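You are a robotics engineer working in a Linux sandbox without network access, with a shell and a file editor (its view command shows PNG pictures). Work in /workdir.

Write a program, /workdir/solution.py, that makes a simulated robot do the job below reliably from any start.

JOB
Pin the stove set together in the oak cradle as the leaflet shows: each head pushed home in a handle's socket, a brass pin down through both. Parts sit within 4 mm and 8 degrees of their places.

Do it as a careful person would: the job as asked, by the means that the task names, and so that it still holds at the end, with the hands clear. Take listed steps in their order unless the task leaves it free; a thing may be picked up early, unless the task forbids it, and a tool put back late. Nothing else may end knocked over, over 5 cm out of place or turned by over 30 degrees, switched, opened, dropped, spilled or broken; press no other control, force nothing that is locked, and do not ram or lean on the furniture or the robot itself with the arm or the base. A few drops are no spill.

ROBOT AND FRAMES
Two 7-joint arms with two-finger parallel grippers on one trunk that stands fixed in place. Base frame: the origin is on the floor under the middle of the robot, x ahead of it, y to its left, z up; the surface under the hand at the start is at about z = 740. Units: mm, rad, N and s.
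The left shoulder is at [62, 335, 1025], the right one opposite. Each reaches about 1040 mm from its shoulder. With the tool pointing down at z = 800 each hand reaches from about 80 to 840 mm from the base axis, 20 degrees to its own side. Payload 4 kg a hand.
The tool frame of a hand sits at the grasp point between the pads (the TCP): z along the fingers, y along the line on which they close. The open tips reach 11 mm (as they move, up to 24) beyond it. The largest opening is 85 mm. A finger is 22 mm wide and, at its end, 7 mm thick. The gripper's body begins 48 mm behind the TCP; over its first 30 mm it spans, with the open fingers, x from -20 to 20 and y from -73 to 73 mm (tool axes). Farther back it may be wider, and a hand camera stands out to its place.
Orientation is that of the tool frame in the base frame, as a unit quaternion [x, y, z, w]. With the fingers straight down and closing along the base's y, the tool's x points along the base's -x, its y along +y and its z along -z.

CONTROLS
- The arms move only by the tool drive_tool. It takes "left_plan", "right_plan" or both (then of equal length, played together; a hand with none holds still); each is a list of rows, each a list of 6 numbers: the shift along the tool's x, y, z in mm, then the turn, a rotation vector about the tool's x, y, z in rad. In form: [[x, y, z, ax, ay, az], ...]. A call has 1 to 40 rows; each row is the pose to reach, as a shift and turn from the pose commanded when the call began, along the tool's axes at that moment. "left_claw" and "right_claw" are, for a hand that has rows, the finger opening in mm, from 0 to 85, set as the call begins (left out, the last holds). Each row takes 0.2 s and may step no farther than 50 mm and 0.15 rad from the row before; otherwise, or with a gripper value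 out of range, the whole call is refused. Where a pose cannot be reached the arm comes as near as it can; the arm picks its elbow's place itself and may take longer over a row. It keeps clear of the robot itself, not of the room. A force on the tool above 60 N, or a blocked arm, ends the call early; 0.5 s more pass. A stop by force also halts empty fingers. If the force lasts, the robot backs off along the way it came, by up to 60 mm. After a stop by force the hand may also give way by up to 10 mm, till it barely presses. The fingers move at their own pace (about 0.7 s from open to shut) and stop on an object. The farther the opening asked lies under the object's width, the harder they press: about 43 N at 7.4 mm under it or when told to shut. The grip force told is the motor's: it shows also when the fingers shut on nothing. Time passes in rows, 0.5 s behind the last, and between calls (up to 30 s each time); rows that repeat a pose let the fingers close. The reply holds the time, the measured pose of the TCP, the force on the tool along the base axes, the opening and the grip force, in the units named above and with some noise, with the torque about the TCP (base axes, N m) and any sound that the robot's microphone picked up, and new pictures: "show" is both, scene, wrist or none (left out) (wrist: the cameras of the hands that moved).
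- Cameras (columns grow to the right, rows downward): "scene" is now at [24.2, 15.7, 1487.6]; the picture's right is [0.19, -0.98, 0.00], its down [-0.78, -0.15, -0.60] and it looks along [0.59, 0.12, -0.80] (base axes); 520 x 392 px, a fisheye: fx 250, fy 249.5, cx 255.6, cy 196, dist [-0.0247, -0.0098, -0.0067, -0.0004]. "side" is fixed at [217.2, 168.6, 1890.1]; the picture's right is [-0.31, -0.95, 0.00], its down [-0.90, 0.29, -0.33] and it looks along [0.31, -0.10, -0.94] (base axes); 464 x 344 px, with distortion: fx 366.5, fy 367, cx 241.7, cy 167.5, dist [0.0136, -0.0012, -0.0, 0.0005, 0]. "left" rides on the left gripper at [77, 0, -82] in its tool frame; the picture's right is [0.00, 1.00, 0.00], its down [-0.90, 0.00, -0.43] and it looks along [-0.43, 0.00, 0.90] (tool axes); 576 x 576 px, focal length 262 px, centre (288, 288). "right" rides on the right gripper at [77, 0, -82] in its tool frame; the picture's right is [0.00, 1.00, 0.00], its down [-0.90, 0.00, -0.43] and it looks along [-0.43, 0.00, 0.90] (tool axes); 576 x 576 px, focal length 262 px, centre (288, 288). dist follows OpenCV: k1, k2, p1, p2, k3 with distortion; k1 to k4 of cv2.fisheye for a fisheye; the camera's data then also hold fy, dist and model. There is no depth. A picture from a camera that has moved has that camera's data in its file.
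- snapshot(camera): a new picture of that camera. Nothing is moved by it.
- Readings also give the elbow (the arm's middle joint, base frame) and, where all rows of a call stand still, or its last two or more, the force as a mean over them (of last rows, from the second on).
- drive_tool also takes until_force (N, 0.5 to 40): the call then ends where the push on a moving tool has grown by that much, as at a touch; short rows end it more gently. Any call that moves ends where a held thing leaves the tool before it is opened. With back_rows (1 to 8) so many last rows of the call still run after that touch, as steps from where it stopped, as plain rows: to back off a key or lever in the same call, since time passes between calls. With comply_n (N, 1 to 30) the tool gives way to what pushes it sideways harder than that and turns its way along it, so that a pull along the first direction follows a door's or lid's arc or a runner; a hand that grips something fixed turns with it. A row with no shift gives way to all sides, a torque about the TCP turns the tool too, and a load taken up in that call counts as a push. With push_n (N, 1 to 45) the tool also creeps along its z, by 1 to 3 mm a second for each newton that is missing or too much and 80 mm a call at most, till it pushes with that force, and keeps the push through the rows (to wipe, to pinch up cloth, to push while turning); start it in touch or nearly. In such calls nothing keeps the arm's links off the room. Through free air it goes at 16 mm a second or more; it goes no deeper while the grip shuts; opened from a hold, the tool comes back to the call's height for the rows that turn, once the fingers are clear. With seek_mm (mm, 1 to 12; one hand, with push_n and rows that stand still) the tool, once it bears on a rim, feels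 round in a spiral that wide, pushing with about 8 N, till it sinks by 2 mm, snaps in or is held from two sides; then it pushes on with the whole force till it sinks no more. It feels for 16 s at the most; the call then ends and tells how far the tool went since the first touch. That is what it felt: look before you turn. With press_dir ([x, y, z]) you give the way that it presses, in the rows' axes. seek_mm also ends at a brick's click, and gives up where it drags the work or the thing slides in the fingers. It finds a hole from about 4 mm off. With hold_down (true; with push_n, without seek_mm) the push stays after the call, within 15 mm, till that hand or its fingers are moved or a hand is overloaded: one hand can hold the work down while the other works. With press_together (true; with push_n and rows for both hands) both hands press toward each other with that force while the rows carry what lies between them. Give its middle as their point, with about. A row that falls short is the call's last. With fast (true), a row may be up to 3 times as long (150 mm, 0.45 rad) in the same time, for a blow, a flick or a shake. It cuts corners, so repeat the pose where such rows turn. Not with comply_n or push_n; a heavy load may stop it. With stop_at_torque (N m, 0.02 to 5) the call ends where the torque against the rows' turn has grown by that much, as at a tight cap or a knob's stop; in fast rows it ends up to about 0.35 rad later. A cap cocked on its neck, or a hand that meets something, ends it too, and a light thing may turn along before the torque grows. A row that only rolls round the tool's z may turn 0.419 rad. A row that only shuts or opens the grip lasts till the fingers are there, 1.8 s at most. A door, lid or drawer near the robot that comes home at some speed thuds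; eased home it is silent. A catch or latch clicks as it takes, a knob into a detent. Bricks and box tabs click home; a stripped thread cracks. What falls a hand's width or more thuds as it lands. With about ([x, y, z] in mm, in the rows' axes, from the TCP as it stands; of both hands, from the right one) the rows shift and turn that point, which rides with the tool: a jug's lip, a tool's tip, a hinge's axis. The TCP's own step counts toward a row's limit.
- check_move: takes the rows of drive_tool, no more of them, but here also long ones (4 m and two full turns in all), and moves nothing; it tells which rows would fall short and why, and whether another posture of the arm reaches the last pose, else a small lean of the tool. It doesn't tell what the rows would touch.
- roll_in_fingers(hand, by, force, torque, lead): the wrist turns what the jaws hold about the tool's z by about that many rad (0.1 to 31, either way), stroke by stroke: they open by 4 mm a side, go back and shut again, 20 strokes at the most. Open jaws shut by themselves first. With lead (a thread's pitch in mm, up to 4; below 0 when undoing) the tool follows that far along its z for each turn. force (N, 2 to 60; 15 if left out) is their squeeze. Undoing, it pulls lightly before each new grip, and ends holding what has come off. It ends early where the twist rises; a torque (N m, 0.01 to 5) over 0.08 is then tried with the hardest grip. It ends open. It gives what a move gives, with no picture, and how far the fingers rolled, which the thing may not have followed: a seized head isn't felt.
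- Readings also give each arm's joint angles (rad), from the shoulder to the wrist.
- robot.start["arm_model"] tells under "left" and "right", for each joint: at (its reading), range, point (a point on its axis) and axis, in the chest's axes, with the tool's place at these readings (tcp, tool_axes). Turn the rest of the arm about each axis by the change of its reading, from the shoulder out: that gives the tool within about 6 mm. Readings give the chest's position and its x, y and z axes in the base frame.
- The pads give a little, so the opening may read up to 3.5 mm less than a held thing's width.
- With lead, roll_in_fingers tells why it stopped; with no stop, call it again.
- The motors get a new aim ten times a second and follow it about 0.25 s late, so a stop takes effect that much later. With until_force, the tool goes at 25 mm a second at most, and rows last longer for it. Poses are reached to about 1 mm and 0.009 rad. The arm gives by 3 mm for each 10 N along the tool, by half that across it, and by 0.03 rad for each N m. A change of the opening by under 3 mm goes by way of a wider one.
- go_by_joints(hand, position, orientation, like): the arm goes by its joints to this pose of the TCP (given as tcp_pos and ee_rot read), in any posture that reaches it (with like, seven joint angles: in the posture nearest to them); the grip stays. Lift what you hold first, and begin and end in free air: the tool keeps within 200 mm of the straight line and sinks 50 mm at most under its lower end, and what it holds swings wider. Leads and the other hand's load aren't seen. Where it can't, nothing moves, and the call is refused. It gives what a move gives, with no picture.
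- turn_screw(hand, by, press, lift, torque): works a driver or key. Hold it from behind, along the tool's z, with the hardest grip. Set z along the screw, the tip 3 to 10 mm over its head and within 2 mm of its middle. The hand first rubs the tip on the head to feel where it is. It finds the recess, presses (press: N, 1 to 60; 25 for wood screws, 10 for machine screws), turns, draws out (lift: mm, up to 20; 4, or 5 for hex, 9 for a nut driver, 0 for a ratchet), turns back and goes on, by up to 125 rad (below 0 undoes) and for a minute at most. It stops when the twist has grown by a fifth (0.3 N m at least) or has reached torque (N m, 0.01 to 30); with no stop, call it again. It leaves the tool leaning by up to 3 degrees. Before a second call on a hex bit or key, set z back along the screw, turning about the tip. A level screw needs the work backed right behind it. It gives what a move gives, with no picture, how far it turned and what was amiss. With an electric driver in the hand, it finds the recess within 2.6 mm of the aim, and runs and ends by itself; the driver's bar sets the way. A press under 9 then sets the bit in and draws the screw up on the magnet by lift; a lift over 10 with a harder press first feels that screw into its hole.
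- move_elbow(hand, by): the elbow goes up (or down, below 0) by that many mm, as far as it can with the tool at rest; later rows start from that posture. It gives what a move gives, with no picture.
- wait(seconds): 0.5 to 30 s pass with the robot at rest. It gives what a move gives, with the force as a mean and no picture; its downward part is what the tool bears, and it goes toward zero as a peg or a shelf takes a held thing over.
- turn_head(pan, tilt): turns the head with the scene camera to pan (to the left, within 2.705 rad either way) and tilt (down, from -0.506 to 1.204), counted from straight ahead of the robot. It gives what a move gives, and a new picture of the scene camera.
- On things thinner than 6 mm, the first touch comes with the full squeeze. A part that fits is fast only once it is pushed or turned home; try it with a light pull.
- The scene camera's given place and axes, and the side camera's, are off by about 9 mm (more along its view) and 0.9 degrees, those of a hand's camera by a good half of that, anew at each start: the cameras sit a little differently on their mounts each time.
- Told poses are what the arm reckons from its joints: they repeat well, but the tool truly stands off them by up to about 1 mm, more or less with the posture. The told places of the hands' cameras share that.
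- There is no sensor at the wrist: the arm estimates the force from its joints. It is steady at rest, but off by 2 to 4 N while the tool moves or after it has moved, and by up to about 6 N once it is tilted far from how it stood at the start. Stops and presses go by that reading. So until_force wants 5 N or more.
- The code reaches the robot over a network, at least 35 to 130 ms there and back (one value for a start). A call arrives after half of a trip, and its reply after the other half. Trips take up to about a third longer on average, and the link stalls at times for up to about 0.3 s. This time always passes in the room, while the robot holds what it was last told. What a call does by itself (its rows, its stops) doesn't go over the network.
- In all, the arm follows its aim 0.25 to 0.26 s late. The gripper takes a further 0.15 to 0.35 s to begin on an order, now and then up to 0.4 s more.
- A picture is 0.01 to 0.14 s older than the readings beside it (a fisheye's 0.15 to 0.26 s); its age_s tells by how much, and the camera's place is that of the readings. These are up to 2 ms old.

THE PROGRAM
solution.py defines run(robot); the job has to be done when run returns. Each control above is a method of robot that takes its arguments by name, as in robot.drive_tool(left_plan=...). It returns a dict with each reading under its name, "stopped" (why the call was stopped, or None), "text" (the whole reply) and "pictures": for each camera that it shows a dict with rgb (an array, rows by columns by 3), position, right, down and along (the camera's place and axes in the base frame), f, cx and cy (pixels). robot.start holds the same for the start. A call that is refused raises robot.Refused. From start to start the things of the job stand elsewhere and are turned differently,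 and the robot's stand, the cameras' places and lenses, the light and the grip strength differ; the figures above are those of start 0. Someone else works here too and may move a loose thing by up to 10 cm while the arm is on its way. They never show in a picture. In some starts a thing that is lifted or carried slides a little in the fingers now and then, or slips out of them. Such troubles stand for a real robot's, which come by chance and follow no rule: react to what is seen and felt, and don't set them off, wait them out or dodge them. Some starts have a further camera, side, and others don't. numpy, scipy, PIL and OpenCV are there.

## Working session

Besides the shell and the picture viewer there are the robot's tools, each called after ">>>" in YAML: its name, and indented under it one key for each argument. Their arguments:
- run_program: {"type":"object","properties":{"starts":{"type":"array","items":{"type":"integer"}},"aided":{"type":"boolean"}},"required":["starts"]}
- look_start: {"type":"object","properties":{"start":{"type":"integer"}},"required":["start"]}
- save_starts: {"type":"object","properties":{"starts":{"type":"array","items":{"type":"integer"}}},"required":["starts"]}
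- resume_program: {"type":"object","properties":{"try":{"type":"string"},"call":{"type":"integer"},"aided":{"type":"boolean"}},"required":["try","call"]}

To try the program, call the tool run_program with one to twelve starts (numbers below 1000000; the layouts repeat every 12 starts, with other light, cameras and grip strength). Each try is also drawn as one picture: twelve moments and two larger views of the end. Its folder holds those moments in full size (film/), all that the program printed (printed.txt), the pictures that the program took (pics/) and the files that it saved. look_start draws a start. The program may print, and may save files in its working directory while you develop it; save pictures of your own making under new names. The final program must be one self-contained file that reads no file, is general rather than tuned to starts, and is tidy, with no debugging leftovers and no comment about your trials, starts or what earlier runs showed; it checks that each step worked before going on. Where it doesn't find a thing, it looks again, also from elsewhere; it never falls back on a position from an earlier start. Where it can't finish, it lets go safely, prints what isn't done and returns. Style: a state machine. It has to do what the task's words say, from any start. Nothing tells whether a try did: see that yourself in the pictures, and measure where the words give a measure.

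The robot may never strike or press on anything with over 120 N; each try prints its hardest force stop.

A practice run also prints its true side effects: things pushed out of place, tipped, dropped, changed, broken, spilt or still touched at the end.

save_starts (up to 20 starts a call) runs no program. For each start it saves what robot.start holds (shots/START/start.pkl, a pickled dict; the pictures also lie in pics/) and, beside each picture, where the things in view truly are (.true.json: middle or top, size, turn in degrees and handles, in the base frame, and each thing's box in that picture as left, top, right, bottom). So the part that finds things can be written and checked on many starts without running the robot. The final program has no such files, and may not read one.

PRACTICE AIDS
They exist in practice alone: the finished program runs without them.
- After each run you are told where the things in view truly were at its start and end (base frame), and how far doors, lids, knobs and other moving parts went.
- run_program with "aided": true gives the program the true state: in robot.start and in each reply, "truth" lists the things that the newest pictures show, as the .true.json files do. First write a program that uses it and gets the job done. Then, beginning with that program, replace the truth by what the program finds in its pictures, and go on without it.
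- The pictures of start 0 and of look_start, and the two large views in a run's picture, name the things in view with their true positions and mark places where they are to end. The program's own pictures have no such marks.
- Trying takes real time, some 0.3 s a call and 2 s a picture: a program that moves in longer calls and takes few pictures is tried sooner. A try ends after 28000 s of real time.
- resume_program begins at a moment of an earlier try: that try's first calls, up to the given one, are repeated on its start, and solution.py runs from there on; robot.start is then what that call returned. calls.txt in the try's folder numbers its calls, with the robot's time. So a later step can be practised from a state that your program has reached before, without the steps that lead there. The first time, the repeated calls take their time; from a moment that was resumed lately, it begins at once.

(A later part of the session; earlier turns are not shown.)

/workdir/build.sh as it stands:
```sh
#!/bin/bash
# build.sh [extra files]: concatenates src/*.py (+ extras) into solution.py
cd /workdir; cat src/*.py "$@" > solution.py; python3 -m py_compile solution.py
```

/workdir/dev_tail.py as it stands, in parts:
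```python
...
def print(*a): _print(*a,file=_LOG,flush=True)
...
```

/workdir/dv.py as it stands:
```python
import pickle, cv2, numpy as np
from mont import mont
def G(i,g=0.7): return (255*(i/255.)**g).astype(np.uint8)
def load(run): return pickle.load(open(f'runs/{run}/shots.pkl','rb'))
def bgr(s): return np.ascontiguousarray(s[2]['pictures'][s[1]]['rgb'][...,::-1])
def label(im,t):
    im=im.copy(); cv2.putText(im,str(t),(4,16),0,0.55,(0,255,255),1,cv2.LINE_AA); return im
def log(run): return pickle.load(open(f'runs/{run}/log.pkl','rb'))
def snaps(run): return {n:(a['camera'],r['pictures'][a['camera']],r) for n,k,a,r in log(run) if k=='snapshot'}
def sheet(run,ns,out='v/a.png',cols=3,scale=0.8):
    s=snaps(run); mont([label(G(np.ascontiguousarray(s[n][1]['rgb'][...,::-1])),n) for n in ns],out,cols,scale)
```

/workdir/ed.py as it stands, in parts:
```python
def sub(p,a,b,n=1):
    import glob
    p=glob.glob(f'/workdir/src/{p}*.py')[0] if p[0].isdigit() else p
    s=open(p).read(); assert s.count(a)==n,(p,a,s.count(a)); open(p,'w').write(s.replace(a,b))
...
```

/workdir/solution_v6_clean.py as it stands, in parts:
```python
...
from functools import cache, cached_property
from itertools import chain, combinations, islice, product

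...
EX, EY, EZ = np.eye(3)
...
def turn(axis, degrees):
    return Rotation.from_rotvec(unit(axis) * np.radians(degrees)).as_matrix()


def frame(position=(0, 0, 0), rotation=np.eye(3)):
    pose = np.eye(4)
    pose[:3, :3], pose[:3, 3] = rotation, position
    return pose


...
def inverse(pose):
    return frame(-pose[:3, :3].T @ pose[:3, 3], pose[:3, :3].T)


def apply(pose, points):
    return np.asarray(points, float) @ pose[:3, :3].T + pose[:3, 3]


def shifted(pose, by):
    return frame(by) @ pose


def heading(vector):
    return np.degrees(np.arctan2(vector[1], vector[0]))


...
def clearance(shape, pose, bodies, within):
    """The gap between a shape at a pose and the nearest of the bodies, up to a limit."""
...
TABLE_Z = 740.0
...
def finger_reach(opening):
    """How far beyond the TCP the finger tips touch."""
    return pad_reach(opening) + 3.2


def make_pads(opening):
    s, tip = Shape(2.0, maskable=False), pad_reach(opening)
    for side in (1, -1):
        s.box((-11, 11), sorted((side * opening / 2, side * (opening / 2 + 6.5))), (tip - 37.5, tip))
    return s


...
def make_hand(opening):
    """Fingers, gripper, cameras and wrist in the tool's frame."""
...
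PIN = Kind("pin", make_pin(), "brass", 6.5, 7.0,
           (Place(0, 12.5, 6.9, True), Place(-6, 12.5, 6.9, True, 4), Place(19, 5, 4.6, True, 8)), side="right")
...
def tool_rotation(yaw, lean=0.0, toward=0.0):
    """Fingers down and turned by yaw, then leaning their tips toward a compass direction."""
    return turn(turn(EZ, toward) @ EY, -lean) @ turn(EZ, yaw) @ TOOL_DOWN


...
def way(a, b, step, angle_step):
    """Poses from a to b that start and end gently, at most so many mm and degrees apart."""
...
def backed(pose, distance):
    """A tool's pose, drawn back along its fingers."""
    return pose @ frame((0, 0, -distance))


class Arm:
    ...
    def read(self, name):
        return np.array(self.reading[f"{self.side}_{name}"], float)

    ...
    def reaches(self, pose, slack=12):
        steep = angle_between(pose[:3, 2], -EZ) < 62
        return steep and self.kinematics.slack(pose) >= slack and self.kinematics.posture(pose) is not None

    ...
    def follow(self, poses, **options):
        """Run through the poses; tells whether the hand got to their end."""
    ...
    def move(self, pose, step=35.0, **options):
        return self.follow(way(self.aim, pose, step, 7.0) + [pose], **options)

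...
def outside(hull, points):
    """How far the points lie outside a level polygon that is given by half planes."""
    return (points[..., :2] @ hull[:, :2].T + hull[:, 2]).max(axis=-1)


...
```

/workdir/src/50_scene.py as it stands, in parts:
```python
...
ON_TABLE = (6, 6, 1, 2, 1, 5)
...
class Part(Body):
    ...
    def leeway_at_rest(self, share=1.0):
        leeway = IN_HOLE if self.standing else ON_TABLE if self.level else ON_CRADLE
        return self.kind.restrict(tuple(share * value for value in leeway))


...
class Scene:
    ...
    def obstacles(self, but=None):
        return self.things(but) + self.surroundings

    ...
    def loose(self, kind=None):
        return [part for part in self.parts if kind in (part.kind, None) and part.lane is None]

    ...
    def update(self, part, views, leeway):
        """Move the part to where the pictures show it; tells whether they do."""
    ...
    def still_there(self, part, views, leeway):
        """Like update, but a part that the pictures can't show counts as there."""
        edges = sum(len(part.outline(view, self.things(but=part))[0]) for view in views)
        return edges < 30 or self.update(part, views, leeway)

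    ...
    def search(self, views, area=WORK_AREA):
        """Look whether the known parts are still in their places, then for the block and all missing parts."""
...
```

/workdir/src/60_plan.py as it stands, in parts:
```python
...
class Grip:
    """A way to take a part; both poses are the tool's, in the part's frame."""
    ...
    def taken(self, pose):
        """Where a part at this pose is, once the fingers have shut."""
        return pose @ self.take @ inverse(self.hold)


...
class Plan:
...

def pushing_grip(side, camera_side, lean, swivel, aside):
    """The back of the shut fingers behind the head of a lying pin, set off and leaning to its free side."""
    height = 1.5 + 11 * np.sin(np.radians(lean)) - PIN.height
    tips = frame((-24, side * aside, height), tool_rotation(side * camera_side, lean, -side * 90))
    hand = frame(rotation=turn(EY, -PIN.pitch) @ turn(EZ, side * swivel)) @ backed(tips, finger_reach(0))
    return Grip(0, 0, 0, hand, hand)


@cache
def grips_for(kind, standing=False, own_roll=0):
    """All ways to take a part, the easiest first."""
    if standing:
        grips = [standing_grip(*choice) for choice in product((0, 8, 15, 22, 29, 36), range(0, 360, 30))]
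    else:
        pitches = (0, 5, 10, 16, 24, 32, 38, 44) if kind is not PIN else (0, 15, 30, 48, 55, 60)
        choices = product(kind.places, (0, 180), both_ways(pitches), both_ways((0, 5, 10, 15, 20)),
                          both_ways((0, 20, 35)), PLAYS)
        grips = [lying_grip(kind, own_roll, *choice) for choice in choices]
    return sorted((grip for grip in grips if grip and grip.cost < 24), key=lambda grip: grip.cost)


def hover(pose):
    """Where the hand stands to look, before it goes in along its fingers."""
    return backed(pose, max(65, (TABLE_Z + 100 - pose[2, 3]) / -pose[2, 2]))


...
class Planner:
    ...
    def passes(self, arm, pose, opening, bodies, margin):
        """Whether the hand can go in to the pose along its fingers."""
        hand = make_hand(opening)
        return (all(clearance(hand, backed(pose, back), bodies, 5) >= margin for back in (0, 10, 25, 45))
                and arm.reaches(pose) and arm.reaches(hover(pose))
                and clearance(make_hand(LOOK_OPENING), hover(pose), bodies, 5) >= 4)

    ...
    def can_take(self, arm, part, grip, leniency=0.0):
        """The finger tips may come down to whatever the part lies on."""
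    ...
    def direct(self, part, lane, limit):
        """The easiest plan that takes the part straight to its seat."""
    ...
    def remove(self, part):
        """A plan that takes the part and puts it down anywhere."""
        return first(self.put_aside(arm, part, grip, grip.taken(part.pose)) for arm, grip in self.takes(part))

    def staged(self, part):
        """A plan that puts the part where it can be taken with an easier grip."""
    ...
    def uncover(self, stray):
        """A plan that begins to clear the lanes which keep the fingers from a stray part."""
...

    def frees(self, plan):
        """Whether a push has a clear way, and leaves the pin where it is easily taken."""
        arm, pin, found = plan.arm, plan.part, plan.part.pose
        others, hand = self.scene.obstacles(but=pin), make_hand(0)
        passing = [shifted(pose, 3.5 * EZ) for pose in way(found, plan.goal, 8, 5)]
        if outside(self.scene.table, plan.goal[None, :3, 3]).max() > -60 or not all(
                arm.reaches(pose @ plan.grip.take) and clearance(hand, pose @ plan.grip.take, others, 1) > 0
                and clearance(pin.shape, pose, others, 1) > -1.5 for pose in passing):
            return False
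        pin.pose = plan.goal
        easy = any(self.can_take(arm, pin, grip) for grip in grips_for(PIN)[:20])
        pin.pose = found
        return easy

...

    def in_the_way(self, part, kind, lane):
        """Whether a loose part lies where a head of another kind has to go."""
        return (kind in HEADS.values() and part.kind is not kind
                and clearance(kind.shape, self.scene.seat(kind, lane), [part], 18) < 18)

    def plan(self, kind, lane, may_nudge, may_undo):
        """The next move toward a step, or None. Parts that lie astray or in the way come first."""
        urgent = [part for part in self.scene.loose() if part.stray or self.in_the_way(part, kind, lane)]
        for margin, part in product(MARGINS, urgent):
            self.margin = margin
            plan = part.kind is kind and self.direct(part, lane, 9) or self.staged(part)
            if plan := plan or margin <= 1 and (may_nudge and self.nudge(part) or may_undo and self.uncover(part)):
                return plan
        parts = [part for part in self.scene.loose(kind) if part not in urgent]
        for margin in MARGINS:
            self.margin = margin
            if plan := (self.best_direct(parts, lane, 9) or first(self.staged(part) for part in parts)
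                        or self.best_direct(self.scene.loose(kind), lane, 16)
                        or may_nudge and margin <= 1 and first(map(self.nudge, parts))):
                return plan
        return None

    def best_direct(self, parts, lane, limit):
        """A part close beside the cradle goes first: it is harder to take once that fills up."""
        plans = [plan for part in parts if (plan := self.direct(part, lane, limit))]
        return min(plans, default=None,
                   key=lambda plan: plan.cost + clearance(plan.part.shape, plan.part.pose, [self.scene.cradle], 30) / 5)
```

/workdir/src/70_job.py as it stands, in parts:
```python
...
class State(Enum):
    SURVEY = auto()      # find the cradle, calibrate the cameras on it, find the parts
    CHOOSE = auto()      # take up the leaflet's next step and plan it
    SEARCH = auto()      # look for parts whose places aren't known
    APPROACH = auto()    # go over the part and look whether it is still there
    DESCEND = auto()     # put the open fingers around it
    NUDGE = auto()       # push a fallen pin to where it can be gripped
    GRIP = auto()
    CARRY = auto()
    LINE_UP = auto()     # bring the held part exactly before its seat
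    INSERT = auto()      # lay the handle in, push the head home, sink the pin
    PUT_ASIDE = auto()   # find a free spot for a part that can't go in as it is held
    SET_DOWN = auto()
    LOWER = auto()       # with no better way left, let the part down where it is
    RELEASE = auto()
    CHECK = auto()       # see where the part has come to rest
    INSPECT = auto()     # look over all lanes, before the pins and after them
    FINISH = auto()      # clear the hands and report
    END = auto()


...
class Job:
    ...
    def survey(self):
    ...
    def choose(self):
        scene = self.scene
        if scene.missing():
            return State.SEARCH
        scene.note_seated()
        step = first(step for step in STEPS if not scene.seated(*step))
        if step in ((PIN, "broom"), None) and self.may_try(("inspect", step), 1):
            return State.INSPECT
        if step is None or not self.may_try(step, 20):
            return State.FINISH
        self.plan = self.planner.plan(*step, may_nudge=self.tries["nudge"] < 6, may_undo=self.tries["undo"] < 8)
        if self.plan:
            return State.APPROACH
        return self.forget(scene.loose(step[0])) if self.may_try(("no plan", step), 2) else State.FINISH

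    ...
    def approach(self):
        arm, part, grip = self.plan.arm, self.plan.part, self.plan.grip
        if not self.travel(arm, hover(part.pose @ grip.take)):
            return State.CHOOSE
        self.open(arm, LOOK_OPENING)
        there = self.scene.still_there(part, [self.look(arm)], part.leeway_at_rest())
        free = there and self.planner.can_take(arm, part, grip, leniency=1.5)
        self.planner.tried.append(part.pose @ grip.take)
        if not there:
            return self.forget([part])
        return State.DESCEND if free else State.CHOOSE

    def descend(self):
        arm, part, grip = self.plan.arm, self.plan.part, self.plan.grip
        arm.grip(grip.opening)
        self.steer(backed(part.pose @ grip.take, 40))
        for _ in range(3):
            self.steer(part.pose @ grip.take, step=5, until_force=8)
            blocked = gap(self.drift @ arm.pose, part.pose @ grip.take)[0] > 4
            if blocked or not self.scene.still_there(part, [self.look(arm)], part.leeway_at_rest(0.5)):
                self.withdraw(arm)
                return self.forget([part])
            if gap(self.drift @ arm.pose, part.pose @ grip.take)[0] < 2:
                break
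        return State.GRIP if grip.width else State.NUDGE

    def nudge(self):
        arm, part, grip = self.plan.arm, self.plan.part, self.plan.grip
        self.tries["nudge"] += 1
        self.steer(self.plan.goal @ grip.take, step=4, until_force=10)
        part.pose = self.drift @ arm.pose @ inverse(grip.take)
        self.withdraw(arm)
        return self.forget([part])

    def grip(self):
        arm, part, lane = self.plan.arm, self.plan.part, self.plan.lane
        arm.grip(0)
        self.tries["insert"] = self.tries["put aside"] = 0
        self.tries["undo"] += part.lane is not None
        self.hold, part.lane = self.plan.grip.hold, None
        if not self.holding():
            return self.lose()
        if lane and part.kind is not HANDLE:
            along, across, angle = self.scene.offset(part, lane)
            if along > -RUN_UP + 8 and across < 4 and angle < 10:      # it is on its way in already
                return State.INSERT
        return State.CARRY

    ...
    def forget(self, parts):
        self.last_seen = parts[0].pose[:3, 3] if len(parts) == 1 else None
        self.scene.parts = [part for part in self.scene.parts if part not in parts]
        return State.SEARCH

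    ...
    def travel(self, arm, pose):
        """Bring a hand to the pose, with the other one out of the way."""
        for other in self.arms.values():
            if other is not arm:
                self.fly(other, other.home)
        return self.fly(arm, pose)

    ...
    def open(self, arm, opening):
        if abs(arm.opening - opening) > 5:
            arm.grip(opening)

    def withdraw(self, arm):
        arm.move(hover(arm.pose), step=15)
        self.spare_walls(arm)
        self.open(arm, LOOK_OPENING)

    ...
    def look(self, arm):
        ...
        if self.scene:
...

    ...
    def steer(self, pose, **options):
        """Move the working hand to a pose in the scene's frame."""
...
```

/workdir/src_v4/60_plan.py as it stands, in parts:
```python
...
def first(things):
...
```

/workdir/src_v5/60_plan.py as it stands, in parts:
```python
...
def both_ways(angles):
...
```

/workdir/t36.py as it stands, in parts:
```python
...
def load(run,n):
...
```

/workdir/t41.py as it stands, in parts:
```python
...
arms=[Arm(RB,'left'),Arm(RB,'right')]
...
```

```bash
cd /workdir && cat lg.py | cut -c1-200; python3 lg.py 032_start92 21 28 | cut -c1-200;  python3 lg.py 032_start92 54 57 | cut -c1-200; python3 lg.py 032_start92 144 146 | cut -c1-200; grep -v "fit#" runs/032_start92/dev.txt | cut -c1-190 | tail -n +41; ls runs/032_start92/pics/*.png | head -20 | xargs -n1 basename | tr '\n' ' '
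```

```text
import sys,pickle,numpy as np
from dv import *
run=sys.argv[1]; a,b=int(sys.argv[2]),int(sys.argv[3])
for n,k,ar,r in log(run):
    if a<=n<=b and k!='snapshot':
        s=ar.get('hand') or ('left' if 'left_plan' in ar else 'right')
        print(n,k[:5],s[0],len(ar.get(s+'_plan',[])),{x:ar[x] for x in ar if 'plan' not in x and x not in('hand','like','position','orientation')},r[s+'_tcp_pos'],'F',r[s+'_ft_force'],'w',r[s+'_grip_w
22 drive r 3 {'right_claw': 0.0} [540.9, -235.8, 840.0] F [-0.1, -0.3, -1.4] w 0.0 
23 drive r 2 {} [536.5, -234.7, 805.1] F [-0.4, 0.1, -0.2] w 0.0 
24 drive r 11 {'until_force': 8} [537.2, -235.3, 765.7] F [0.4, -0.3, -0.3] w 0.0 
26 drive r 16 {'until_force': 10} [560.9, -188.9, 765.9] F [0.2, -1.4, -0.9] w 0.0 
27 drive r 8 {} [560.9, -189.4, 839.6] F [-1.2, 0.0, -2.2] w 0.0 
28 drive r 3 {'right_claw': 70.0} [561.0, -189.3, 839.8] F [-0.8, 1.0, -1.0] w 70.8 
55 drive r 2 {'until_force': 8} [539.0, -221.8, 764.6] F [0.1, 0.2, 0.3] w 0.0 
57 drive r 22 {'until_force': 10} [568.3, -154.4, 764.0] F [1.1, -0.6, 1.2] w 0.0 
144 drive l 11 {'until_force': 8} [609.9, -91.4, 765.9] F [0.0, 0.2, -0.5] w 0.0 
146 drive l 16 {'until_force': 10} [565.3, -114.5, 765.0] F [0.6, 0.4, 0.1] w 0.0 
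   STOP 265 drive_tool stopped in row 7 (right hand): the held thing left the tool; the commanded pose is now the measured one
   SOUND 265 heard: thud
the pin isn't in the fingers
#264-268 carry>SEARCH  cpu0
#269-284 search>CHOOSE missing [] cpu6
#285-284 choose>APPROACH r pin->[460.0, -80.0, 746.5][-90.0, 7.0, 0.0] c0.0 w12 p15 r0 sw5 o30 at [510.3, -87.0, 745.7][-166.5, 7.1, 0.4] cpu2
#290-293 descend>GRIP  cpu0
#294-294 grip>CARRY w12.8 cpu0
#295-297 carry>SET_DOWN  cpu0
#298-300 set_down>RELEASE [0.0,0.5,-0.3,0.1,0.1,-0.1] F[-3.0, -2.0, 2.0] cpu0
#305-304 choose>APPROACH r pin->poker c5.5 w12 p55 r0 sw0 o30 at [459.8, -80.6, 746.6][-90.4, 7.0, -0.0] cpu2
#309-312 descend>GRIP  cpu0
#313-313 grip>CARRY w12.8 cpu0
#317-319 line_up>INSERT hold [1.9,0.2,1.0,-0.0,-1.4,0.8] drift [0.3,-1.0,-0.9,0.0,0.0,-0.0] cpu1
#320-320 insert>RELEASE [5.5,0.0,0.7,0.0,0.1,-0.1] F[-0.0, -2.0, 4.0] cpu0
#324-324 check>CHOOSE [-0.1, 0.7, 0.4] cpu0
the pin sits in the poker lane
#325-324 choose>FINISH  cpu0
The stove set is pinned together.
calls 326 time [1433.4]
321_right.png 324_right.png 326_right.png 328_right.png 330_right.png 333_right.png 336_left.png 338_left.png 344_right.png 348_right.png 356_right.png 360_right.png 365_right.png 369_right.png 374_right.png 379_right.png 381_right.png 389_right.png 393_right.png 397_right.png 
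```

```bash
cd /workdir && cat > /tmp/edit4.py <<'EOF'
import re
from ed import *
p='src/60_plan.py'; s=open(p).read()
a=s.index('def pushing_grip('); b=s.index('@cache\ndef grips_for(')
s=s[:a]+'''def pushing_grip(swivel, camera_side, lean, aside):
    """The back of the shut fingers behind the head of a lying pin, set off and leaning to its free side."""
    side = np.sign(aside)
    tips = frame((-24, aside, 3 - PIN.height), tool_rotation(side * camera_side, lean, -side * 90))
    hand = frame(rotation=turn(EY, -PIN.pitch) @ turn(EZ, swivel)) @ backed(tips, finger_reach(0))
    return Grip(0, 0, 0, hand, hand)


'''+s[b:]
a=s.index('    def frees('); b=s.index('    def in_the_way(')
s=s[:a]+'''    def has_room(self, pin, pose):
        """Whether a pin that lay at the pose could be taken with a plain grip."""
        found, pin.pose = pin.pose, pose
        room = any(self.can_take(arm, pin, grip) for grip in grips_for(PIN) if grip.cost < 4 for arm in self.arms)
        pin.pose = found
        return room

    def nudge(self, pin):
        """A plan that pushes a pin on along whatever it lies against, until the fingers have room; or None."""
        if pin.kind is not PIN or not pin.level or self.has_room(pin, pin.pose):
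            return None
        others = self.scene.obstacles(but=pin)
        swivel = (heading(self.scene.cradle.pose[:3, 0]) - heading(pin.pose[:3, 0]) + 45) % 90 - 45
        ahead = turn(EZ, heading(pin.pose[:3, 0]) + swivel) @ EX      # all fixed edges run square to the cradle

        def free(shape, pose, needed):
            return clearance(shape, shifted(pose, 3.5 * EZ), others, 1) > needed

        stops = takewhile(lambda stop: free(pin.shape, stop, -3) and outside(self.scene.table, stop[:3, 3]) < -60,
                          (shifted(pin.pose, far * ahead) for far in range(10, 400, 10)))
        goals = list(islice((stop for stop in stops if self.has_room(pin, stop)), 4))
        for *choice, arm in product((-90, 90), (0, 8), both_ways((1, 3, 5, 7)), self.arms) if goals else ():
            grip = pushing_grip(swivel, *choice)
            if self.can_take(arm, pin, grip, leniency=max(self.margin - 1, 0)) and all(
                    arm.reaches(pose) and free(make_hand(0), pose, 0.3)
                    for pose in way(pin.pose @ grip.take, goals[-1] @ grip.take, 10, 5)):
                return Plan(arm, pin, grip, goals[-1])
        return None

'''+s[b:]
open(p,'w').write(s)
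sub('60','''            plan = part.kind is kind and self.direct(part, lane, 9) or self.staged(part)
            if plan := plan or margin <= 1 and (may_nudge and self.nudge(part) or may_undo and self.uncover(part)):
''','''            plan = part.kind is kind and self.direct(part, lane, 9) or shift(part)
            if plan := plan or may_undo and margin <= 1 and self.uncover(part):
''')
sub('60','''            if plan := (self.best_direct(parts, lane, 9) or first(self.staged(part) for part in parts)
                        or self.best_direct(self.scene.loose(kind), lane, 16)
                        or may_nudge and margin <= 1 and first(map(self.nudge, parts))):
''','''            if plan := (self.best_direct(parts, lane, 9) or first(map(shift, parts))
                        or self.best_direct(self.scene.loose(kind), lane, 16)):
''')
sub('60','''Parts that lie astray or in the way come first."""
''','''Parts that lie astray or in the way come first."""
        def shift(part):
            return may_nudge and self.nudge(part) or self.staged(part)

''')
sub('00','islice, product','islice, product, takewhile')
sub('70','''        self.tries["nudge"] += 1
        self.steer(self.plan.goal @ grip.take, step=4, until_force=10)
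''','''        self.tries["nudge"] += 1
        self.steer(self.plan.goal @ grip.take, step=5, until_force=10)
''')
EOF
PYTHONPATH=. python3 /tmp/edit4.py && (OMP_NUM_THREADS=1 timeout 570 python3 t41.py)
```

```text
8 block (0,20.5,0) l nudge [109.0, 0.0] aside 5.0 m2.5 2s
8 block (-50,20.5,0) r nudge [159.0, 0.0] aside 7.0 m2.5 2s
8 block (30,-20.5,180) r nudge [139.0, 0.0] aside 7.0 m2.5 1s
8 block (0,-24,0) r nudge [89.0, 0.0] aside -3.0 m2.5 1s
8 block (0,27,0) r nudge [109.0, 0.0] aside -1.0 m2.5 1s
8 block (0,22,8) l nudge [108.0, -15.0] aside 8.3 m2.5 1s
8 block (-20,21,-4) r nudge [129.0, 9.0] aside 3.3 m2.5 1s
8 edge (-120,0,90) l nudge [199.0, 0.0] aside 5.0 m2.5 1s
8 edge (0,-226,0) NONE 23s
8 edge (0,-226,180) r nudge [159.0, 0.0] aside 7.0 m2.5 1s
8 edge (154,-50,90) NONE 6s
8 edge (0,153,0) NONE 13s
8 edge (-124,-100,-90) l nudge [149.0, 0.0] aside -3.0 m2.5 1s
8 plate (-41,-20,90) r pin None w12 m1 27s
8 plate (33,-20,90) r pin None w12 m1 20s
8 plate (-30,-100,90) r pin None w5 m2.5 9s
8 plate (-75,-120,-90) l poker head None w11 m1 21s
8 plate (10,-90,90) r pin None w12 m1 15s
8 plate (-10,-28,0) r pin None w12 m1 19s
8 plate (-51,0,-90) l nudge [258.0, 0.0] aside 7.0 m2.5 3s
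```

```bash
cd /workdir && cp -r src src_push && cat > dev_x.py <<'EOF'

def _pins(v):
    r=RB.log[-1][3]
    return [(np.round(t.get('middle',t.get('top')),1).tolist(),t.get('turn')) for t in r.get('truth',[]) if 'pin' in t['name'] and 'brass' in t['name'] and t.get('middle',t.get('top'))[2]<760]
def _run(s):
    Job.survey(s); c=s.scene; c.parts.remove(c.loose(PIN)[0]); s.last_seen=np.array([520.,-190,745]); s.search()
    pin=c.loose(PIN)[0]; arm=s.arms['right']; s.plan=Plan(arm,pin,None,None)
    for k in range(4):
        B=c.block.pose; rel=apply(inverse(B),pin.pose[:3,3]); side=np.sign(rel[1]); out=B[:3,1]*side
        room=abs(rel[1])-13.5
        off=max(-8,12.5-room)
        def top(h):
            rel=apply(inverse(B),pin.pose[:3,3]); off=max(-8,12.5-(abs(rel[1])-13.5))
            return backed(frame(np.r_[pin.pose[:2,3],TABLE_Z+13+h]+out*off,tool_rotation(heading(out)+180)),finger_reach(0)),off
        s.travel(arm,hover(top(0)[0])); s.open(arm,70); v=s.look(arm); ok=c.still_there(pin,[v],pin.leeway_at_rest()); print('see',ok,apply(inverse(B),pin.pose[:3,3]).round(1),round(heading(pin.pose[:3,0])),_pins(v))
        arm.grip(0); T,off=top(4); s.steer(T,step=10,until_force=8)
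        s.steer(top(-8)[0],step=1.2,until_force=6); z=(s.drift@arm.pose)[2,3]-finger_reach(0)-TABLE_Z
        print('off',round(off,1),'tip z',round(z,1),arm.read('ft_force'))
        far=2*(8-off); P=shifted(arm.pose,-1.5*EZ); arm.move(shifted(P,out*far),step=2); print('after',arm.read('ft_force'),round((s.drift@arm.pose)[2,3]-finger_reach(0)-TABLE_Z,1))
        arm.move(shifted(arm.pose,8*EZ),step=2); s.withdraw(arm); pin.pose=shifted(pin.pose,out*far/2); v=s.look(arm); ok=c.update(pin,[v],(8,8,1,0,1,12)); print('end',ok,apply(inverse(B),pin.pose[:3,3]).round(1),round(heading(pin.pose[:3,0])),_pins(v))
Job.run=_run
EOF
./build.sh dev_tail.py dev_resume.py dev_x.py; python3 -c "
import json,glob; print(str(json.load(open(sorted(glob.glob('shots/0/pics/*right.true.json'))[0])))[:300])"
```

```text
{'time_s': 0.0, 'things': [{'name': 'socket handle', 'centre': [696.0, -196.0, 751.0], 'size': [231.0, 39.0, 31.0], 'yaw': 2.0, 'tilt': 3, 'foot_top_z': [729.0, 774.0], 'box': [370, 276, 415, 396]}, {'name': 'poker head', 'centre': [433.0, 380.0, 749.0], 'size': [190.0, 49.0, 24.0], 'yaw': -72.0, 't
```

>>> resume_program:
  try: "030_start92"
  call: 279
  aided: true

```text
start 92: the program ran to its end; ended at 654 s after 21 calls; force stops 0; side effects: none; picture: runs/033_start92/film.png
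truly, at the start (base frame, mm): socket handle middle [698.0, -107.0, 751.0], turned 1.0 degrees; poker head middle [410.0, 448.0, 749.0], turned -114.0 degrees; brass pin middle [512.0, -176.0, 770.0], turned -90.0 degrees; socket handle middle [772.0, -182.0, 751.0], turned 4.0 degrees; shovel head middle [631.0, 465.0, 752.0], turned -92.0 degrees; brass pin middle [512.0, -219.0, 771.0], turned -90.0 degrees; socket handle middle [743.0, -278.0, 751.0], turned 10.0 degrees; stove broom head middle [859.0, 493.0, 752.0], turned 153.0 degrees; brass pin middle [513.0, -264.0, 771.0], turned -90.0 degrees
truly, at the end (base frame, mm): socket handle middle [742.0, 44.0, 786.0], turned -90.0 degrees; poker head middle [567.0, 214.0, 785.0], turned -90.0 degrees; socket handle middle [555.0, 44.0, 786.0], turned -90.0 degrees; shovel head middle [638.0, 212.0, 785.0], turned -90.0 degrees; brass pin middle [534.0, -193.0, 745.0], turned -1.0 degrees; socket handle middle [638.0, 44.0, 786.0], turned -90.0 degrees; stove broom head middle [743.0, 214.0, 785.0], turned -91.0 degrees
CRASH                                                                                                                       ~~~~~~~~~~~~~~~~~~~~~~~~~~~~^^^
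TypeError: 'NoneType' object is not subscriptable

[] calls 21
```

```bash
cd /workdir && d=$(ls -d runs/033*); echo $d; grep -v "fit#" $d/dev.txt | cut -c1-190 | head -40
```

```text
runs/033_start92
#1-16 search>CHOOSE missing [] cpu6
Traceback (most recent call last):
  File "solution.py", line 2052, in run
    try: job.run()
         ~~~~~~~^^
  File "solution.py", line 2083, in _run
    s.travel(arm,hover(top(0)[0])); s.open(arm,70); v=s.look(arm); ok=c.still_there(pin,[v],pin.leeway_at_rest()); print('see',ok,apply(inverse(B),pin.pose[:3,3]).round(1),round(heading(pin.
                                                                                                                                                                                              
  File "solution.py", line 2072, in _pins
    return [(np.round(t.get('middle',t.get('top')),1).tolist(),t.get('turn')) for t in r.get('truth',[]) if 'pin' in t['name'] and 'brass' in t['name'] and t.get('middle',t.get('top'))[2]<76
                                                                                                                                                            ~~~~~~~~~~~~~~~~~~~~~~~~~~~~^^^
TypeError: 'NoneType' object is not subscriptable

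calls 21 time [654.0]
```

```bash
cd /workdir && sed -i "s/t.get('middle',t.get('top'))/t['centre']/g; s/t.get('turn')/t.get('yaw')/" dev_x.py && ./build.sh dev_tail.py dev_resume.py dev_x.py
```

```text
(no output)
```

>>> resume_program:
  try: "030_start92"
  call: 279
  aided: true

```text
start 92: the program ran to its end; ended at 727 s after 59 calls; force stops 0; side effects: none; picture: runs/034_start92/film.png
truly, at the start (base frame, mm): socket handle middle [698.0, -107.0, 751.0], turned 1.0 degrees; poker head middle [410.0, 448.0, 749.0], turned -114.0 degrees; brass pin middle [512.0, -176.0, 770.0], turned -90.0 degrees; socket handle middle [772.0, -182.0, 751.0], turned 4.0 degrees; shovel head middle [631.0, 465.0, 752.0], turned -92.0 degrees; brass pin middle [512.0, -219.0, 771.0], turned -90.0 degrees; socket handle middle [743.0, -278.0, 751.0], turned 10.0 degrees; stove broom head middle [859.0, 493.0, 752.0], turned 153.0 degrees; brass pin middle [513.0, -264.0, 771.0], turned -90.0 degrees
truly, at the end (base frame, mm): socket handle middle [742.0, 44.0, 786.0], turned -90.0 degrees; poker head middle [567.0, 214.0, 785.0], turned -90.0 degrees; socket handle middle [555.0, 44.0, 786.0], turned -90.0 degrees; shovel head middle [638.0, 212.0, 785.0], turned -90.0 degrees; brass pin middle [551.0, -190.0, 745.0], turned -179.0 degrees; socket handle middle [638.0, 44.0, 786.0], turned -90.0 degrees; stove broom head middle [743.0, 214.0, 785.0], turned -91.0 degrees
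[] calls 59
```

```bash
cd /workdir && d=$(ls -d runs/034*); echo $d; grep -v "fit#" $d/dev.txt | cut -c1-190 | head -40
```

```text
runs/034_start92
#1-16 search>CHOOSE missing [] cpu8
see True [  9.  -21.4   7.2] 90 [([534.0, -193.0, 745.0], -1.0)]
off 4.6 tip z 10.9 [-1.2 -0.3  0.8]
after [-1.  -1.   3.1] 11.1
end True [  9.1 -23.1   7. ] 90 [([535.0, -192.0, 745.0], -4.0)]
see True [  8.6 -22.4   6.9] 90 [([535.0, -192.0, 745.0], -4.0)]
off 3.6 tip z 11.6 [-1.3 -0.7 -1.1]
after [-1.1  0.2  4.2] 11.8
end True [  9.1 -24.9   6.9] 90 [([537.0, -192.0, 745.0], -7.0)]
see True [  9.  -24.4   6.8] 89 [([537.0, -192.0, 745.0], -7.0)]
off 1.6 tip z 11.5 [-0.6 -0.1  0.8]
after [-1.2 -1.3  5. ] 12.0
end True [  9.8 -29.    6.6] 89 [([541.0, -192.0, 745.0], -37.0)]
see True [  8.9 -28.6   6.8] 89 [([541.0, -192.0, 745.0], -37.0)]
off -2.6 tip z 11.7 [-1.   1.9 -0.1]
after [-0.4 -2.2  5.4] 11.8
end True [ 11.3 -39.1   6.6] 90 [([551.0, -190.0, 745.0], -179.0)]
calls 59 time [726.9]
```

```bash
cd /workdir && python3 - <<'EOF'
s=open('dev_x.py').read()
s=s.replace("far=2*(8-off); P=shifted(arm.pose,-1.5*EZ); arm.move(shifted(P,out*far),step=2);",
 "far=2*(9-off) if k in(0,3) else 30; out=out if k in(0,3) else B[:3,0]*(-1 if k==1 else 1); P=shifted(arm.pose,-2*EZ); arm.follow([P]*2+way(P,shifted(P,out*far),3,5)+[shifted(P,out*far)]);")
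s=s.replace("shifted(pin.pose,out*far/2)","shifted(pin.pose,out*far/(2 if k in(0,3) else 1.2))").replace("(8,8,1,0,1,12)","(14,8,1,0,1,12)")
open('dev_x.py','w').write(s)
EOF
./build.sh dev_tail.py dev_resume.py dev_x.py
```

```text
(no output)
```

>>> resume_program:
  try: "030_start92"
  call: 279
  aided: true

```text
start 92: the program ran to its end; ended at 732 s after 59 calls; force stops 0; side effects: none; picture: runs/035_start92/film.png
truly, at the start (base frame, mm): socket handle middle [698.0, -107.0, 751.0], turned 1.0 degrees; poker head middle [410.0, 448.0, 749.0], turned -114.0 degrees; brass pin middle [512.0, -176.0, 770.0], turned -90.0 degrees; socket handle middle [772.0, -182.0, 751.0], turned 4.0 degrees; shovel head middle [631.0, 465.0, 752.0], turned -92.0 degrees; brass pin middle [512.0, -219.0, 771.0], turned -90.0 degrees; socket handle middle [743.0, -278.0, 751.0], turned 10.0 degrees; stove broom head middle [859.0, 493.0, 752.0], turned 153.0 degrees; brass pin middle [513.0, -264.0, 771.0], turned -90.0 degrees
truly, at the end (base frame, mm): socket handle middle [742.0, 44.0, 786.0], turned -90.0 degrees; poker head middle [567.0, 214.0, 785.0], turned -90.0 degrees; socket handle middle [555.0, 44.0, 786.0], turned -90.0 degrees; shovel head middle [638.0, 212.0, 785.0], turned -90.0 degrees; brass pin middle [537.0, -168.0, 745.0], turned -7.0 degrees; socket handle middle [638.0, 44.0, 786.0], turned -90.0 degrees; stove broom head middle [743.0, 214.0, 785.0], turned -91.0 degrees
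[] calls 59
```

```bash
cd /workdir && d=$(ls -d runs/035*); echo $d; grep -v "fit#" $d/dev.txt | cut -c1-190 | head -40; python3 lg.py 035_start92 22 28 | cut -c1-260
```

```text
runs/035_start92
#1-16 search>CHOOSE missing [] cpu8
see True [  9.4 -21.6   6.9] 91 [([534.0, -193.0, 745.0], -1.0)]
off 4.4 tip z 10.4 [-0.3  0.   1.2]
after [-1.4 -2.   3.2] 10.8
end True [  9.2 -25.7   7.7] 89 [([537.0, -192.0, 745.0], -7.0)]
see True [  9.  -25.1   7.5] 90 [([537.0, -192.0, 745.0], -7.0)]
off 0.9 tip z 11.5 [ 0.7 -0.5 -1.3]
after [-1.4  0.5  0.5] 9.5
end False [-16.  -25.1   7.5] 90 [([537.0, -196.0, 745.0], -7.0)]
see True [-16.2 -24.    7.6] 88 [([537.0, -196.0, 745.0], -7.0)]
off 2.0 tip z 4.5 [-1.1  0.1 -0.1]
after [-0.1 -0.3  0.3] 3.2
end True [ -4.4 -25.2   9.3] 92 [([537.0, -168.0, 745.0], -7.0)]
see False [ -4.4 -25.2   9.3] 92 [([537.0, -168.0, 745.0], -7.0)]
off 0.8 tip z 5.1 [-0.9  1.2  1. ]
after [-1.9  0.3  0.4] 2.6
end False [ -4.4 -33.4   9.3] 92 [([537.0, -168.0, 745.0], -7.0)]
calls 59 time [732.0]
22 drive r 3 {'right_claw': 0.0} [538.0, -211.6, 842.6] F [-1.4, 0.9, -1.0] w 0.0 
23 drive r 9 {'until_force': 8} [537.9, -211.0, 782.5] F [-0.8, -1.1, 0.2] w 0.0 
24 drive r 13 {'until_force': 6} [538.6, -211.3, 776.4] F [-0.3, 0.0, 1.2] w 0.0 stopped in row 10 (right hand): the force on the tool changed by as mu
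25 drive r 9 {} [548.3, -211.2, 776.7] F [-1.4, -2.0, 3.2] w 0.0 
26 drive r 9 {} [547.8, -211.1, 785.1] F [-1.9, -0.3, 0.5] w 0.0 
27 drive r 8 {} [547.8, -211.0, 849.9] F [-0.5, 0.4, -1.1] w 0.0 
28 drive r 3 {'right_claw': 70.0} [547.8, -211.2, 849.8] F [-1.1, -0.7, -0.5] w 70.8 
```

```bash
cd /workdir && cat > /tmp/edit5.py <<'EOF'
from ed import *
p='src/60_plan.py'; s=open(p).read()
a=s.index('def pushing_grip('); b=s.index('@cache\ndef grips_for(')
s=s[:a]+'''def rolling_grip(side, swivel, camera_side, aside):
    """The shut fingers just over a lying pin's head. They roll it to one side, till it nears their edge."""
    tips = frame(rotation=turn(EZ, swivel)) @ frame((0, side * aside, PIN.height + 4), tool_rotation(side * camera_side))
    hand = frame(rotation=turn(EY, -PIN.pitch)) @ backed(tips, finger_reach(0))
    return Grip(0, 0, 0, hand, frame((0, -side * (9.5 - aside), 0)) @ hand)


'''+s[b:]
a=s.index('    def nudge('); b=s.index('    def in_the_way(')
s=s[:a]+'''    def can_roll(self, arm, pin, grip):
        """Whether the fingers can press on the pin and make their stroke, which is twice as long as its way."""
        others, start = self.scene.obstacles(but=pin), pin.pose @ grip.take
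        end = shifted(start, 2 * (grip.taken(pin.pose) - pin.pose)[:3, 3])
        return (all(clearance(make_pads(0), shifted(pose, -10 * EZ), others, 2) > 1.2 for pose in (start, end))
                and self.can_take(arm, pin, grip, leniency=max(self.margin - 1.5, 0))
                and self.passes(arm, end, 0, others, -2))

    def nudge(self, pin):
        """A plan that rolls a pin away from an edge which leaves the fingers no room, or None."""
        swivel = (heading(self.scene.cradle.pose[:3, 0]) - heading(pin.pose[:3, 0]) + 45) % 90 - 45
        if pin.kind is not PIN or not pin.level or abs(swivel) > 25 or self.has_room(pin, pin.pose):
            return None
        others = self.scene.obstacles(but=pin)
        for side in (1, -1):
            stops = takewhile(lambda stop: clearance(pin.shape, shifted(stop, 3 * EZ), others, 1) > 0,
                              (pin.pose @ frame((0, side * far, 0)) for far in range(6, 45, 6)))
            if any(self.has_room(pin, stop) for stop in stops):
                for camera_side, aside, arm in product((-90, 90), (-8, -4, -2, 0, 2, 3, 4, 5, 6, 7), self.arms[::-1]):
                    if self.can_roll(arm, pin, grip := rolling_grip(side, swivel, camera_side, aside)):
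                        return Plan(arm, pin, grip, grip.taken(pin.pose))
        return None

'''+s[b:]
open(p,'w').write(s)
p='src/70_job.py'; s=open(p).read()
a=s.index('    def nudge('); b=s.index('    def grip(')
s=s[:a]+s[b:]
open(p,'w').write(s)
sub('70','return State.GRIP if grip.width else State.NUDGE','return State.GRIP')
sub('70','''    DESCEND = auto()     # put the open fingers around it
    NUDGE = auto()       # push a fallen pin to where it can be gripped
''','''    NUDGE = auto()       # roll a fallen pin away from an edge, under the shut fingers
    DESCEND = auto()     # put the open fingers around the part
''')
sub('70','''        return State.DESCEND if free else State.CHOOSE

''','''        if not free:
            return State.CHOOSE
        return State.DESCEND if grip.width else State.NUDGE

    def nudge(self):
        arm, pin, grip = self.plan.arm, self.plan.part, self.plan.grip
        over, rolled = pin.pose @ grip.take, grip.taken(pin.pose)
        self.tries["nudge"] += 1
        arm.grip(0)
        if self.steer(over, step=8, until_force=8) and not self.steer(shifted(over, -12 * EZ), step=1.2, until_force=6):
            pressed = shifted(arm.pose, -2 * EZ)
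            arm.follow([pressed] * 2 + way(pressed, shifted(pressed, 2 * (rolled - pin.pose)[:3, 3]), 3, 5))
            pin.pose = rolled
            self.planner.tried.clear()
        self.withdraw(arm)
        return State.CHOOSE if self.scene.update(pin, [self.look(arm)], ON_TABLE) else self.forget([pin])

''')
sub('70','self.tries["nudge"] < 6','self.tries["nudge"] < 12')
EOF
PYTHONPATH=. python3 /tmp/edit5.py && (OMP_NUM_THREADS=1 timeout 570 python3 t41.py); cat > dev_x.py <<'EOF'

_sv=Job.survey
def _sv2(s):
    out=_sv(s); c=s.scene; c.parts.remove(c.loose(PIN)[0]); s.last_seen=np.array([520.,-190,745]); s.tries['inspect',(PIN,'broom')]=1; return out
Job.survey=_sv2
EOF
./build.sh dev_tail.py dev_resume.py dev_x.py
```

```text
8 block (0,20.5,0) l nudge [0.0, 4.0] aside 6.0 m2.5 2s
8 block (-50,20.5,0) r nudge [0.0, 4.0] aside 6.0 m2.5 2s
8 block (30,-20.5,180) r nudge [0.0, 4.0] aside 6.0 m2.5 1s
8 block (0,-24,0) r nudge [0.0, -6.0] aside -3.0 m2.5 0s
8 block (0,27,0) l nudge [0.0, 10.0] aside 0.0 m2.5 0s
8 block (0,22,8) l nudge [-0.0, 4.0] aside 5.0 m2.5 1s
8 block (-20,21,-4) r nudge [0.0, 4.0] aside 5.0 m2.5 1s
8 edge (-120,0,90) r nudge [0.0, 4.0] aside 6.0 m2.5 1s
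8 edge (0,-226,0) r nudge [0.0, -4.0] aside -6.0 m2.5 0s
8 edge (0,-226,180) r nudge [0.0, 4.0] aside 6.0 m2.5 1s
8 edge (154,-50,90) NONE 6s
8 edge (0,153,0) NONE 15s
8 edge (-124,-100,-90) r nudge [0.0, -7.0] aside -2.0 m2.5 1s
8 plate (-41,-20,90) NONE 98s
8 plate (33,-20,90) l nudge [0.0, -4.0] aside -5.0 m-1.5 50s
8 plate (-30,-100,90) r pin None w5 m2.5 10s
8 plate (-75,-120,-90) l poker head None w11 m1 30s
8 plate (10,-90,90) r pin None w12 m1 28s
8 plate (-10,-28,0) r pin None w12 m1 29s
8 plate (-51,0,-90) NONE 152s
```

>>> resume_program:
  try: "030_start92"
  call: 279

```text
start 92: the program ran to its end; ended at 1047 s after 187 calls; force stops 0; side effects: none; picture: runs/036_start92/film.png
truly, at the start (base frame, mm): socket handle middle [698.0, -107.0, 751.0], turned 1.0 degrees; poker head middle [410.0, 448.0, 749.0], turned -114.0 degrees; brass pin middle [512.0, -176.0, 770.0], turned -90.0 degrees; socket handle middle [772.0, -182.0, 751.0], turned 4.0 degrees; shovel head middle [631.0, 465.0, 752.0], turned -92.0 degrees; brass pin middle [512.0, -219.0, 771.0], turned -90.0 degrees; socket handle middle [743.0, -278.0, 751.0], turned 10.0 degrees; stove broom head middle [859.0, 493.0, 752.0], turned 153.0 degrees; brass pin middle [513.0, -264.0, 771.0], turned -90.0 degrees
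truly, at the end (base frame, mm): socket handle middle [742.0, 44.0, 786.0], turned -90.0 degrees; poker head middle [567.0, 214.0, 785.0], turned -90.0 degrees; socket handle middle [555.0, 44.0, 786.0], turned -90.0 degrees; shovel head middle [638.0, 212.0, 785.0], turned -90.0 degrees; brass pin middle [554.0, 138.0, 788.0], turned -81.0 degrees; socket handle middle [639.0, 44.0, 786.0], turned -90.0 degrees; stove broom head middle [743.0, 214.0, 785.0], turned -91.0 degrees
['The stove set is pinned together.\n'] calls 187
```

```bash
cd /workdir && d=$(ls -d runs/036*); echo $d; grep -v "fit#" $d/dev.txt | cut -c1-170 | head -50
```

```text
runs/036_start92
#1-0 choose>SEARCH  cpu0
#1-16 search>CHOOSE missing [] cpu10
#17-16 choose>APPROACH r pin->[536.8, -211.1, 746.4][90.5, 6.9, 0.1] c0.0 w0 p7 r0 sw0 o0 at [533.3, -211.1, 746.4][90.5, 6.9, 0.1] cpu3
#22-21 choose>SEARCH  cpu31
#22-38 search>CHOOSE missing [] cpu9
#39-38 choose>APPROACH r pin->[536.8, -211.1, 746.5][90.4, 7.1, 0.0] c0.0 w0 p7 r0 sw0 o0 at [533.3, -211.1, 746.5][90.4, 7.1, 0.0] cpu1
#51-50 choose>APPROACH r pin->[540.7, -210.8, 746.3][88.1, 7.1, -0.2] c0.0 w0 p7 r0 sw0 o0 at [535.2, -210.6, 746.2][88.1, 7.1, -0.2] cpu1
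#53-52 choose>APPROACH r pin->[538.9, -211.1, 746.2][89.1, 7.0, -0.1] c0.0 w0 p7 r0 sw0 o0 at [534.4, -211.1, 746.2][89.1, 7.0, -0.1] cpu1
#61-60 choose>APPROACH r pin->[546.1, -210.6, 746.1][89.2, 6.9, -0.1] c0.0 w0 p7 r0 sw0 o0 at [538.6, -210.5, 746.0][89.2, 6.9, -0.1] cpu1
#70-69 choose>APPROACH r pin->[558.8, -210.1, 745.8][90.4, 6.8, 0.0] c0.0 w0 p7 r0 sw0 o0 at [545.3, -210.2, 745.9][90.4, 6.8, 0.0] cpu0
#79-78 choose>APPROACH r pin->[610.0, -230.0, 746.5][-45.0, 7.0, 0.0] c0.0 w12 p15 r0 sw10 o30 at [557.4, -209.6, 745.6][90.6, 6.7, 0.1] cpu3
#79-82 approach>DESCEND  cpu0
#87-87 grip>CARRY w12.8 cpu0
#88-89 carry>SET_DOWN  cpu0
#90-92 set_down>RELEASE [0.5,-0.4,-0.6,0.0,-0.1,0.0] F[0.0, -0.0, 1.0] cpu0
#97-96 choose>APPROACH r pin->poker c5.5 w12 p55 r0 sw0 o30 at [611.9, -228.3, 746.2][-47.9, 7.1, -0.4] cpu2
#97-100 approach>DESCEND  cpu0
#105-105 grip>CARRY w12.8 cpu0
#109-116 line_up>INSERT hold [1.5,-0.2,-1.6,-0.0,-6.7,-0.6] drift [0.4,-0.7,-1.2,0.1,-0.3,0.0] cpu3
#117-118 insert>RELEASE [4.5,0.3,0.3,-0.1,0.7,-0.1] F[2.0, -4.0, 14.0] cpu0
#122-122 check>SEARCH  cpu1
#123-140 search>CHOOSE missing [] cpu9
#141-140 choose>APPROACH r pin->[460.0, 120.0, 746.5][90.0, 7.0, 0.0] c0.0 w5 p0 r0 sw0 o23 at [615.8, 139.4, 757.5][179.9, 5.3, 1.1] cpu17
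#141-145 approach>DESCEND  cpu1
#150-150 grip>CARRY w5.2 cpu0
#151-152 carry>SET_DOWN  cpu0
#153-155 set_down>RELEASE [-0.1,0.1,0.6,-0.1,0.2,-0.4] F[-0.0, -1.0, 2.0] cpu0
#160-159 choose>APPROACH r pin->poker c5.5 w12 p55 r0 sw0 o30 at [461.8, 120.4, 746.2][91.4, 7.0, 0.2] cpu2
#160-163 approach>DESCEND  cpu0
#168-168 grip>CARRY w12.8 cpu0
#171-175 line_up>INSERT hold [0.8,0.2,0.6,-0.0,-0.7,0.1] drift [0.6,-0.8,-0.5,0.0,-0.0,-0.0] cpu1
#176-176 insert>RELEASE [4.9,-0.2,1.0,-0.0,-0.2,-0.3] F[-2.0, -3.0, 6.0] cpu0
#180-180 check>CHOOSE [-0.2, 1.1, 0.1] cpu1
the pin sits in the poker lane
#181-180 choose>INSPECT  cpu0
#181-186 inspect>CHOOSE [2.8,0.7,1.2] [-0.6,0.3,0.2] [-0.5,0.9,0.4] [-0.3,0.3,0.4] [2.0,0.5,1.5] [-0.6,0.7,0.4] [-0.8,0.8,0.4] [0.8,0.5,0.6] [-0.5,1.2,0.5] cpu2
#187-186 choose>FINISH  cpu0
The stove set is pinned together.
calls 187 time [1047.5]
```

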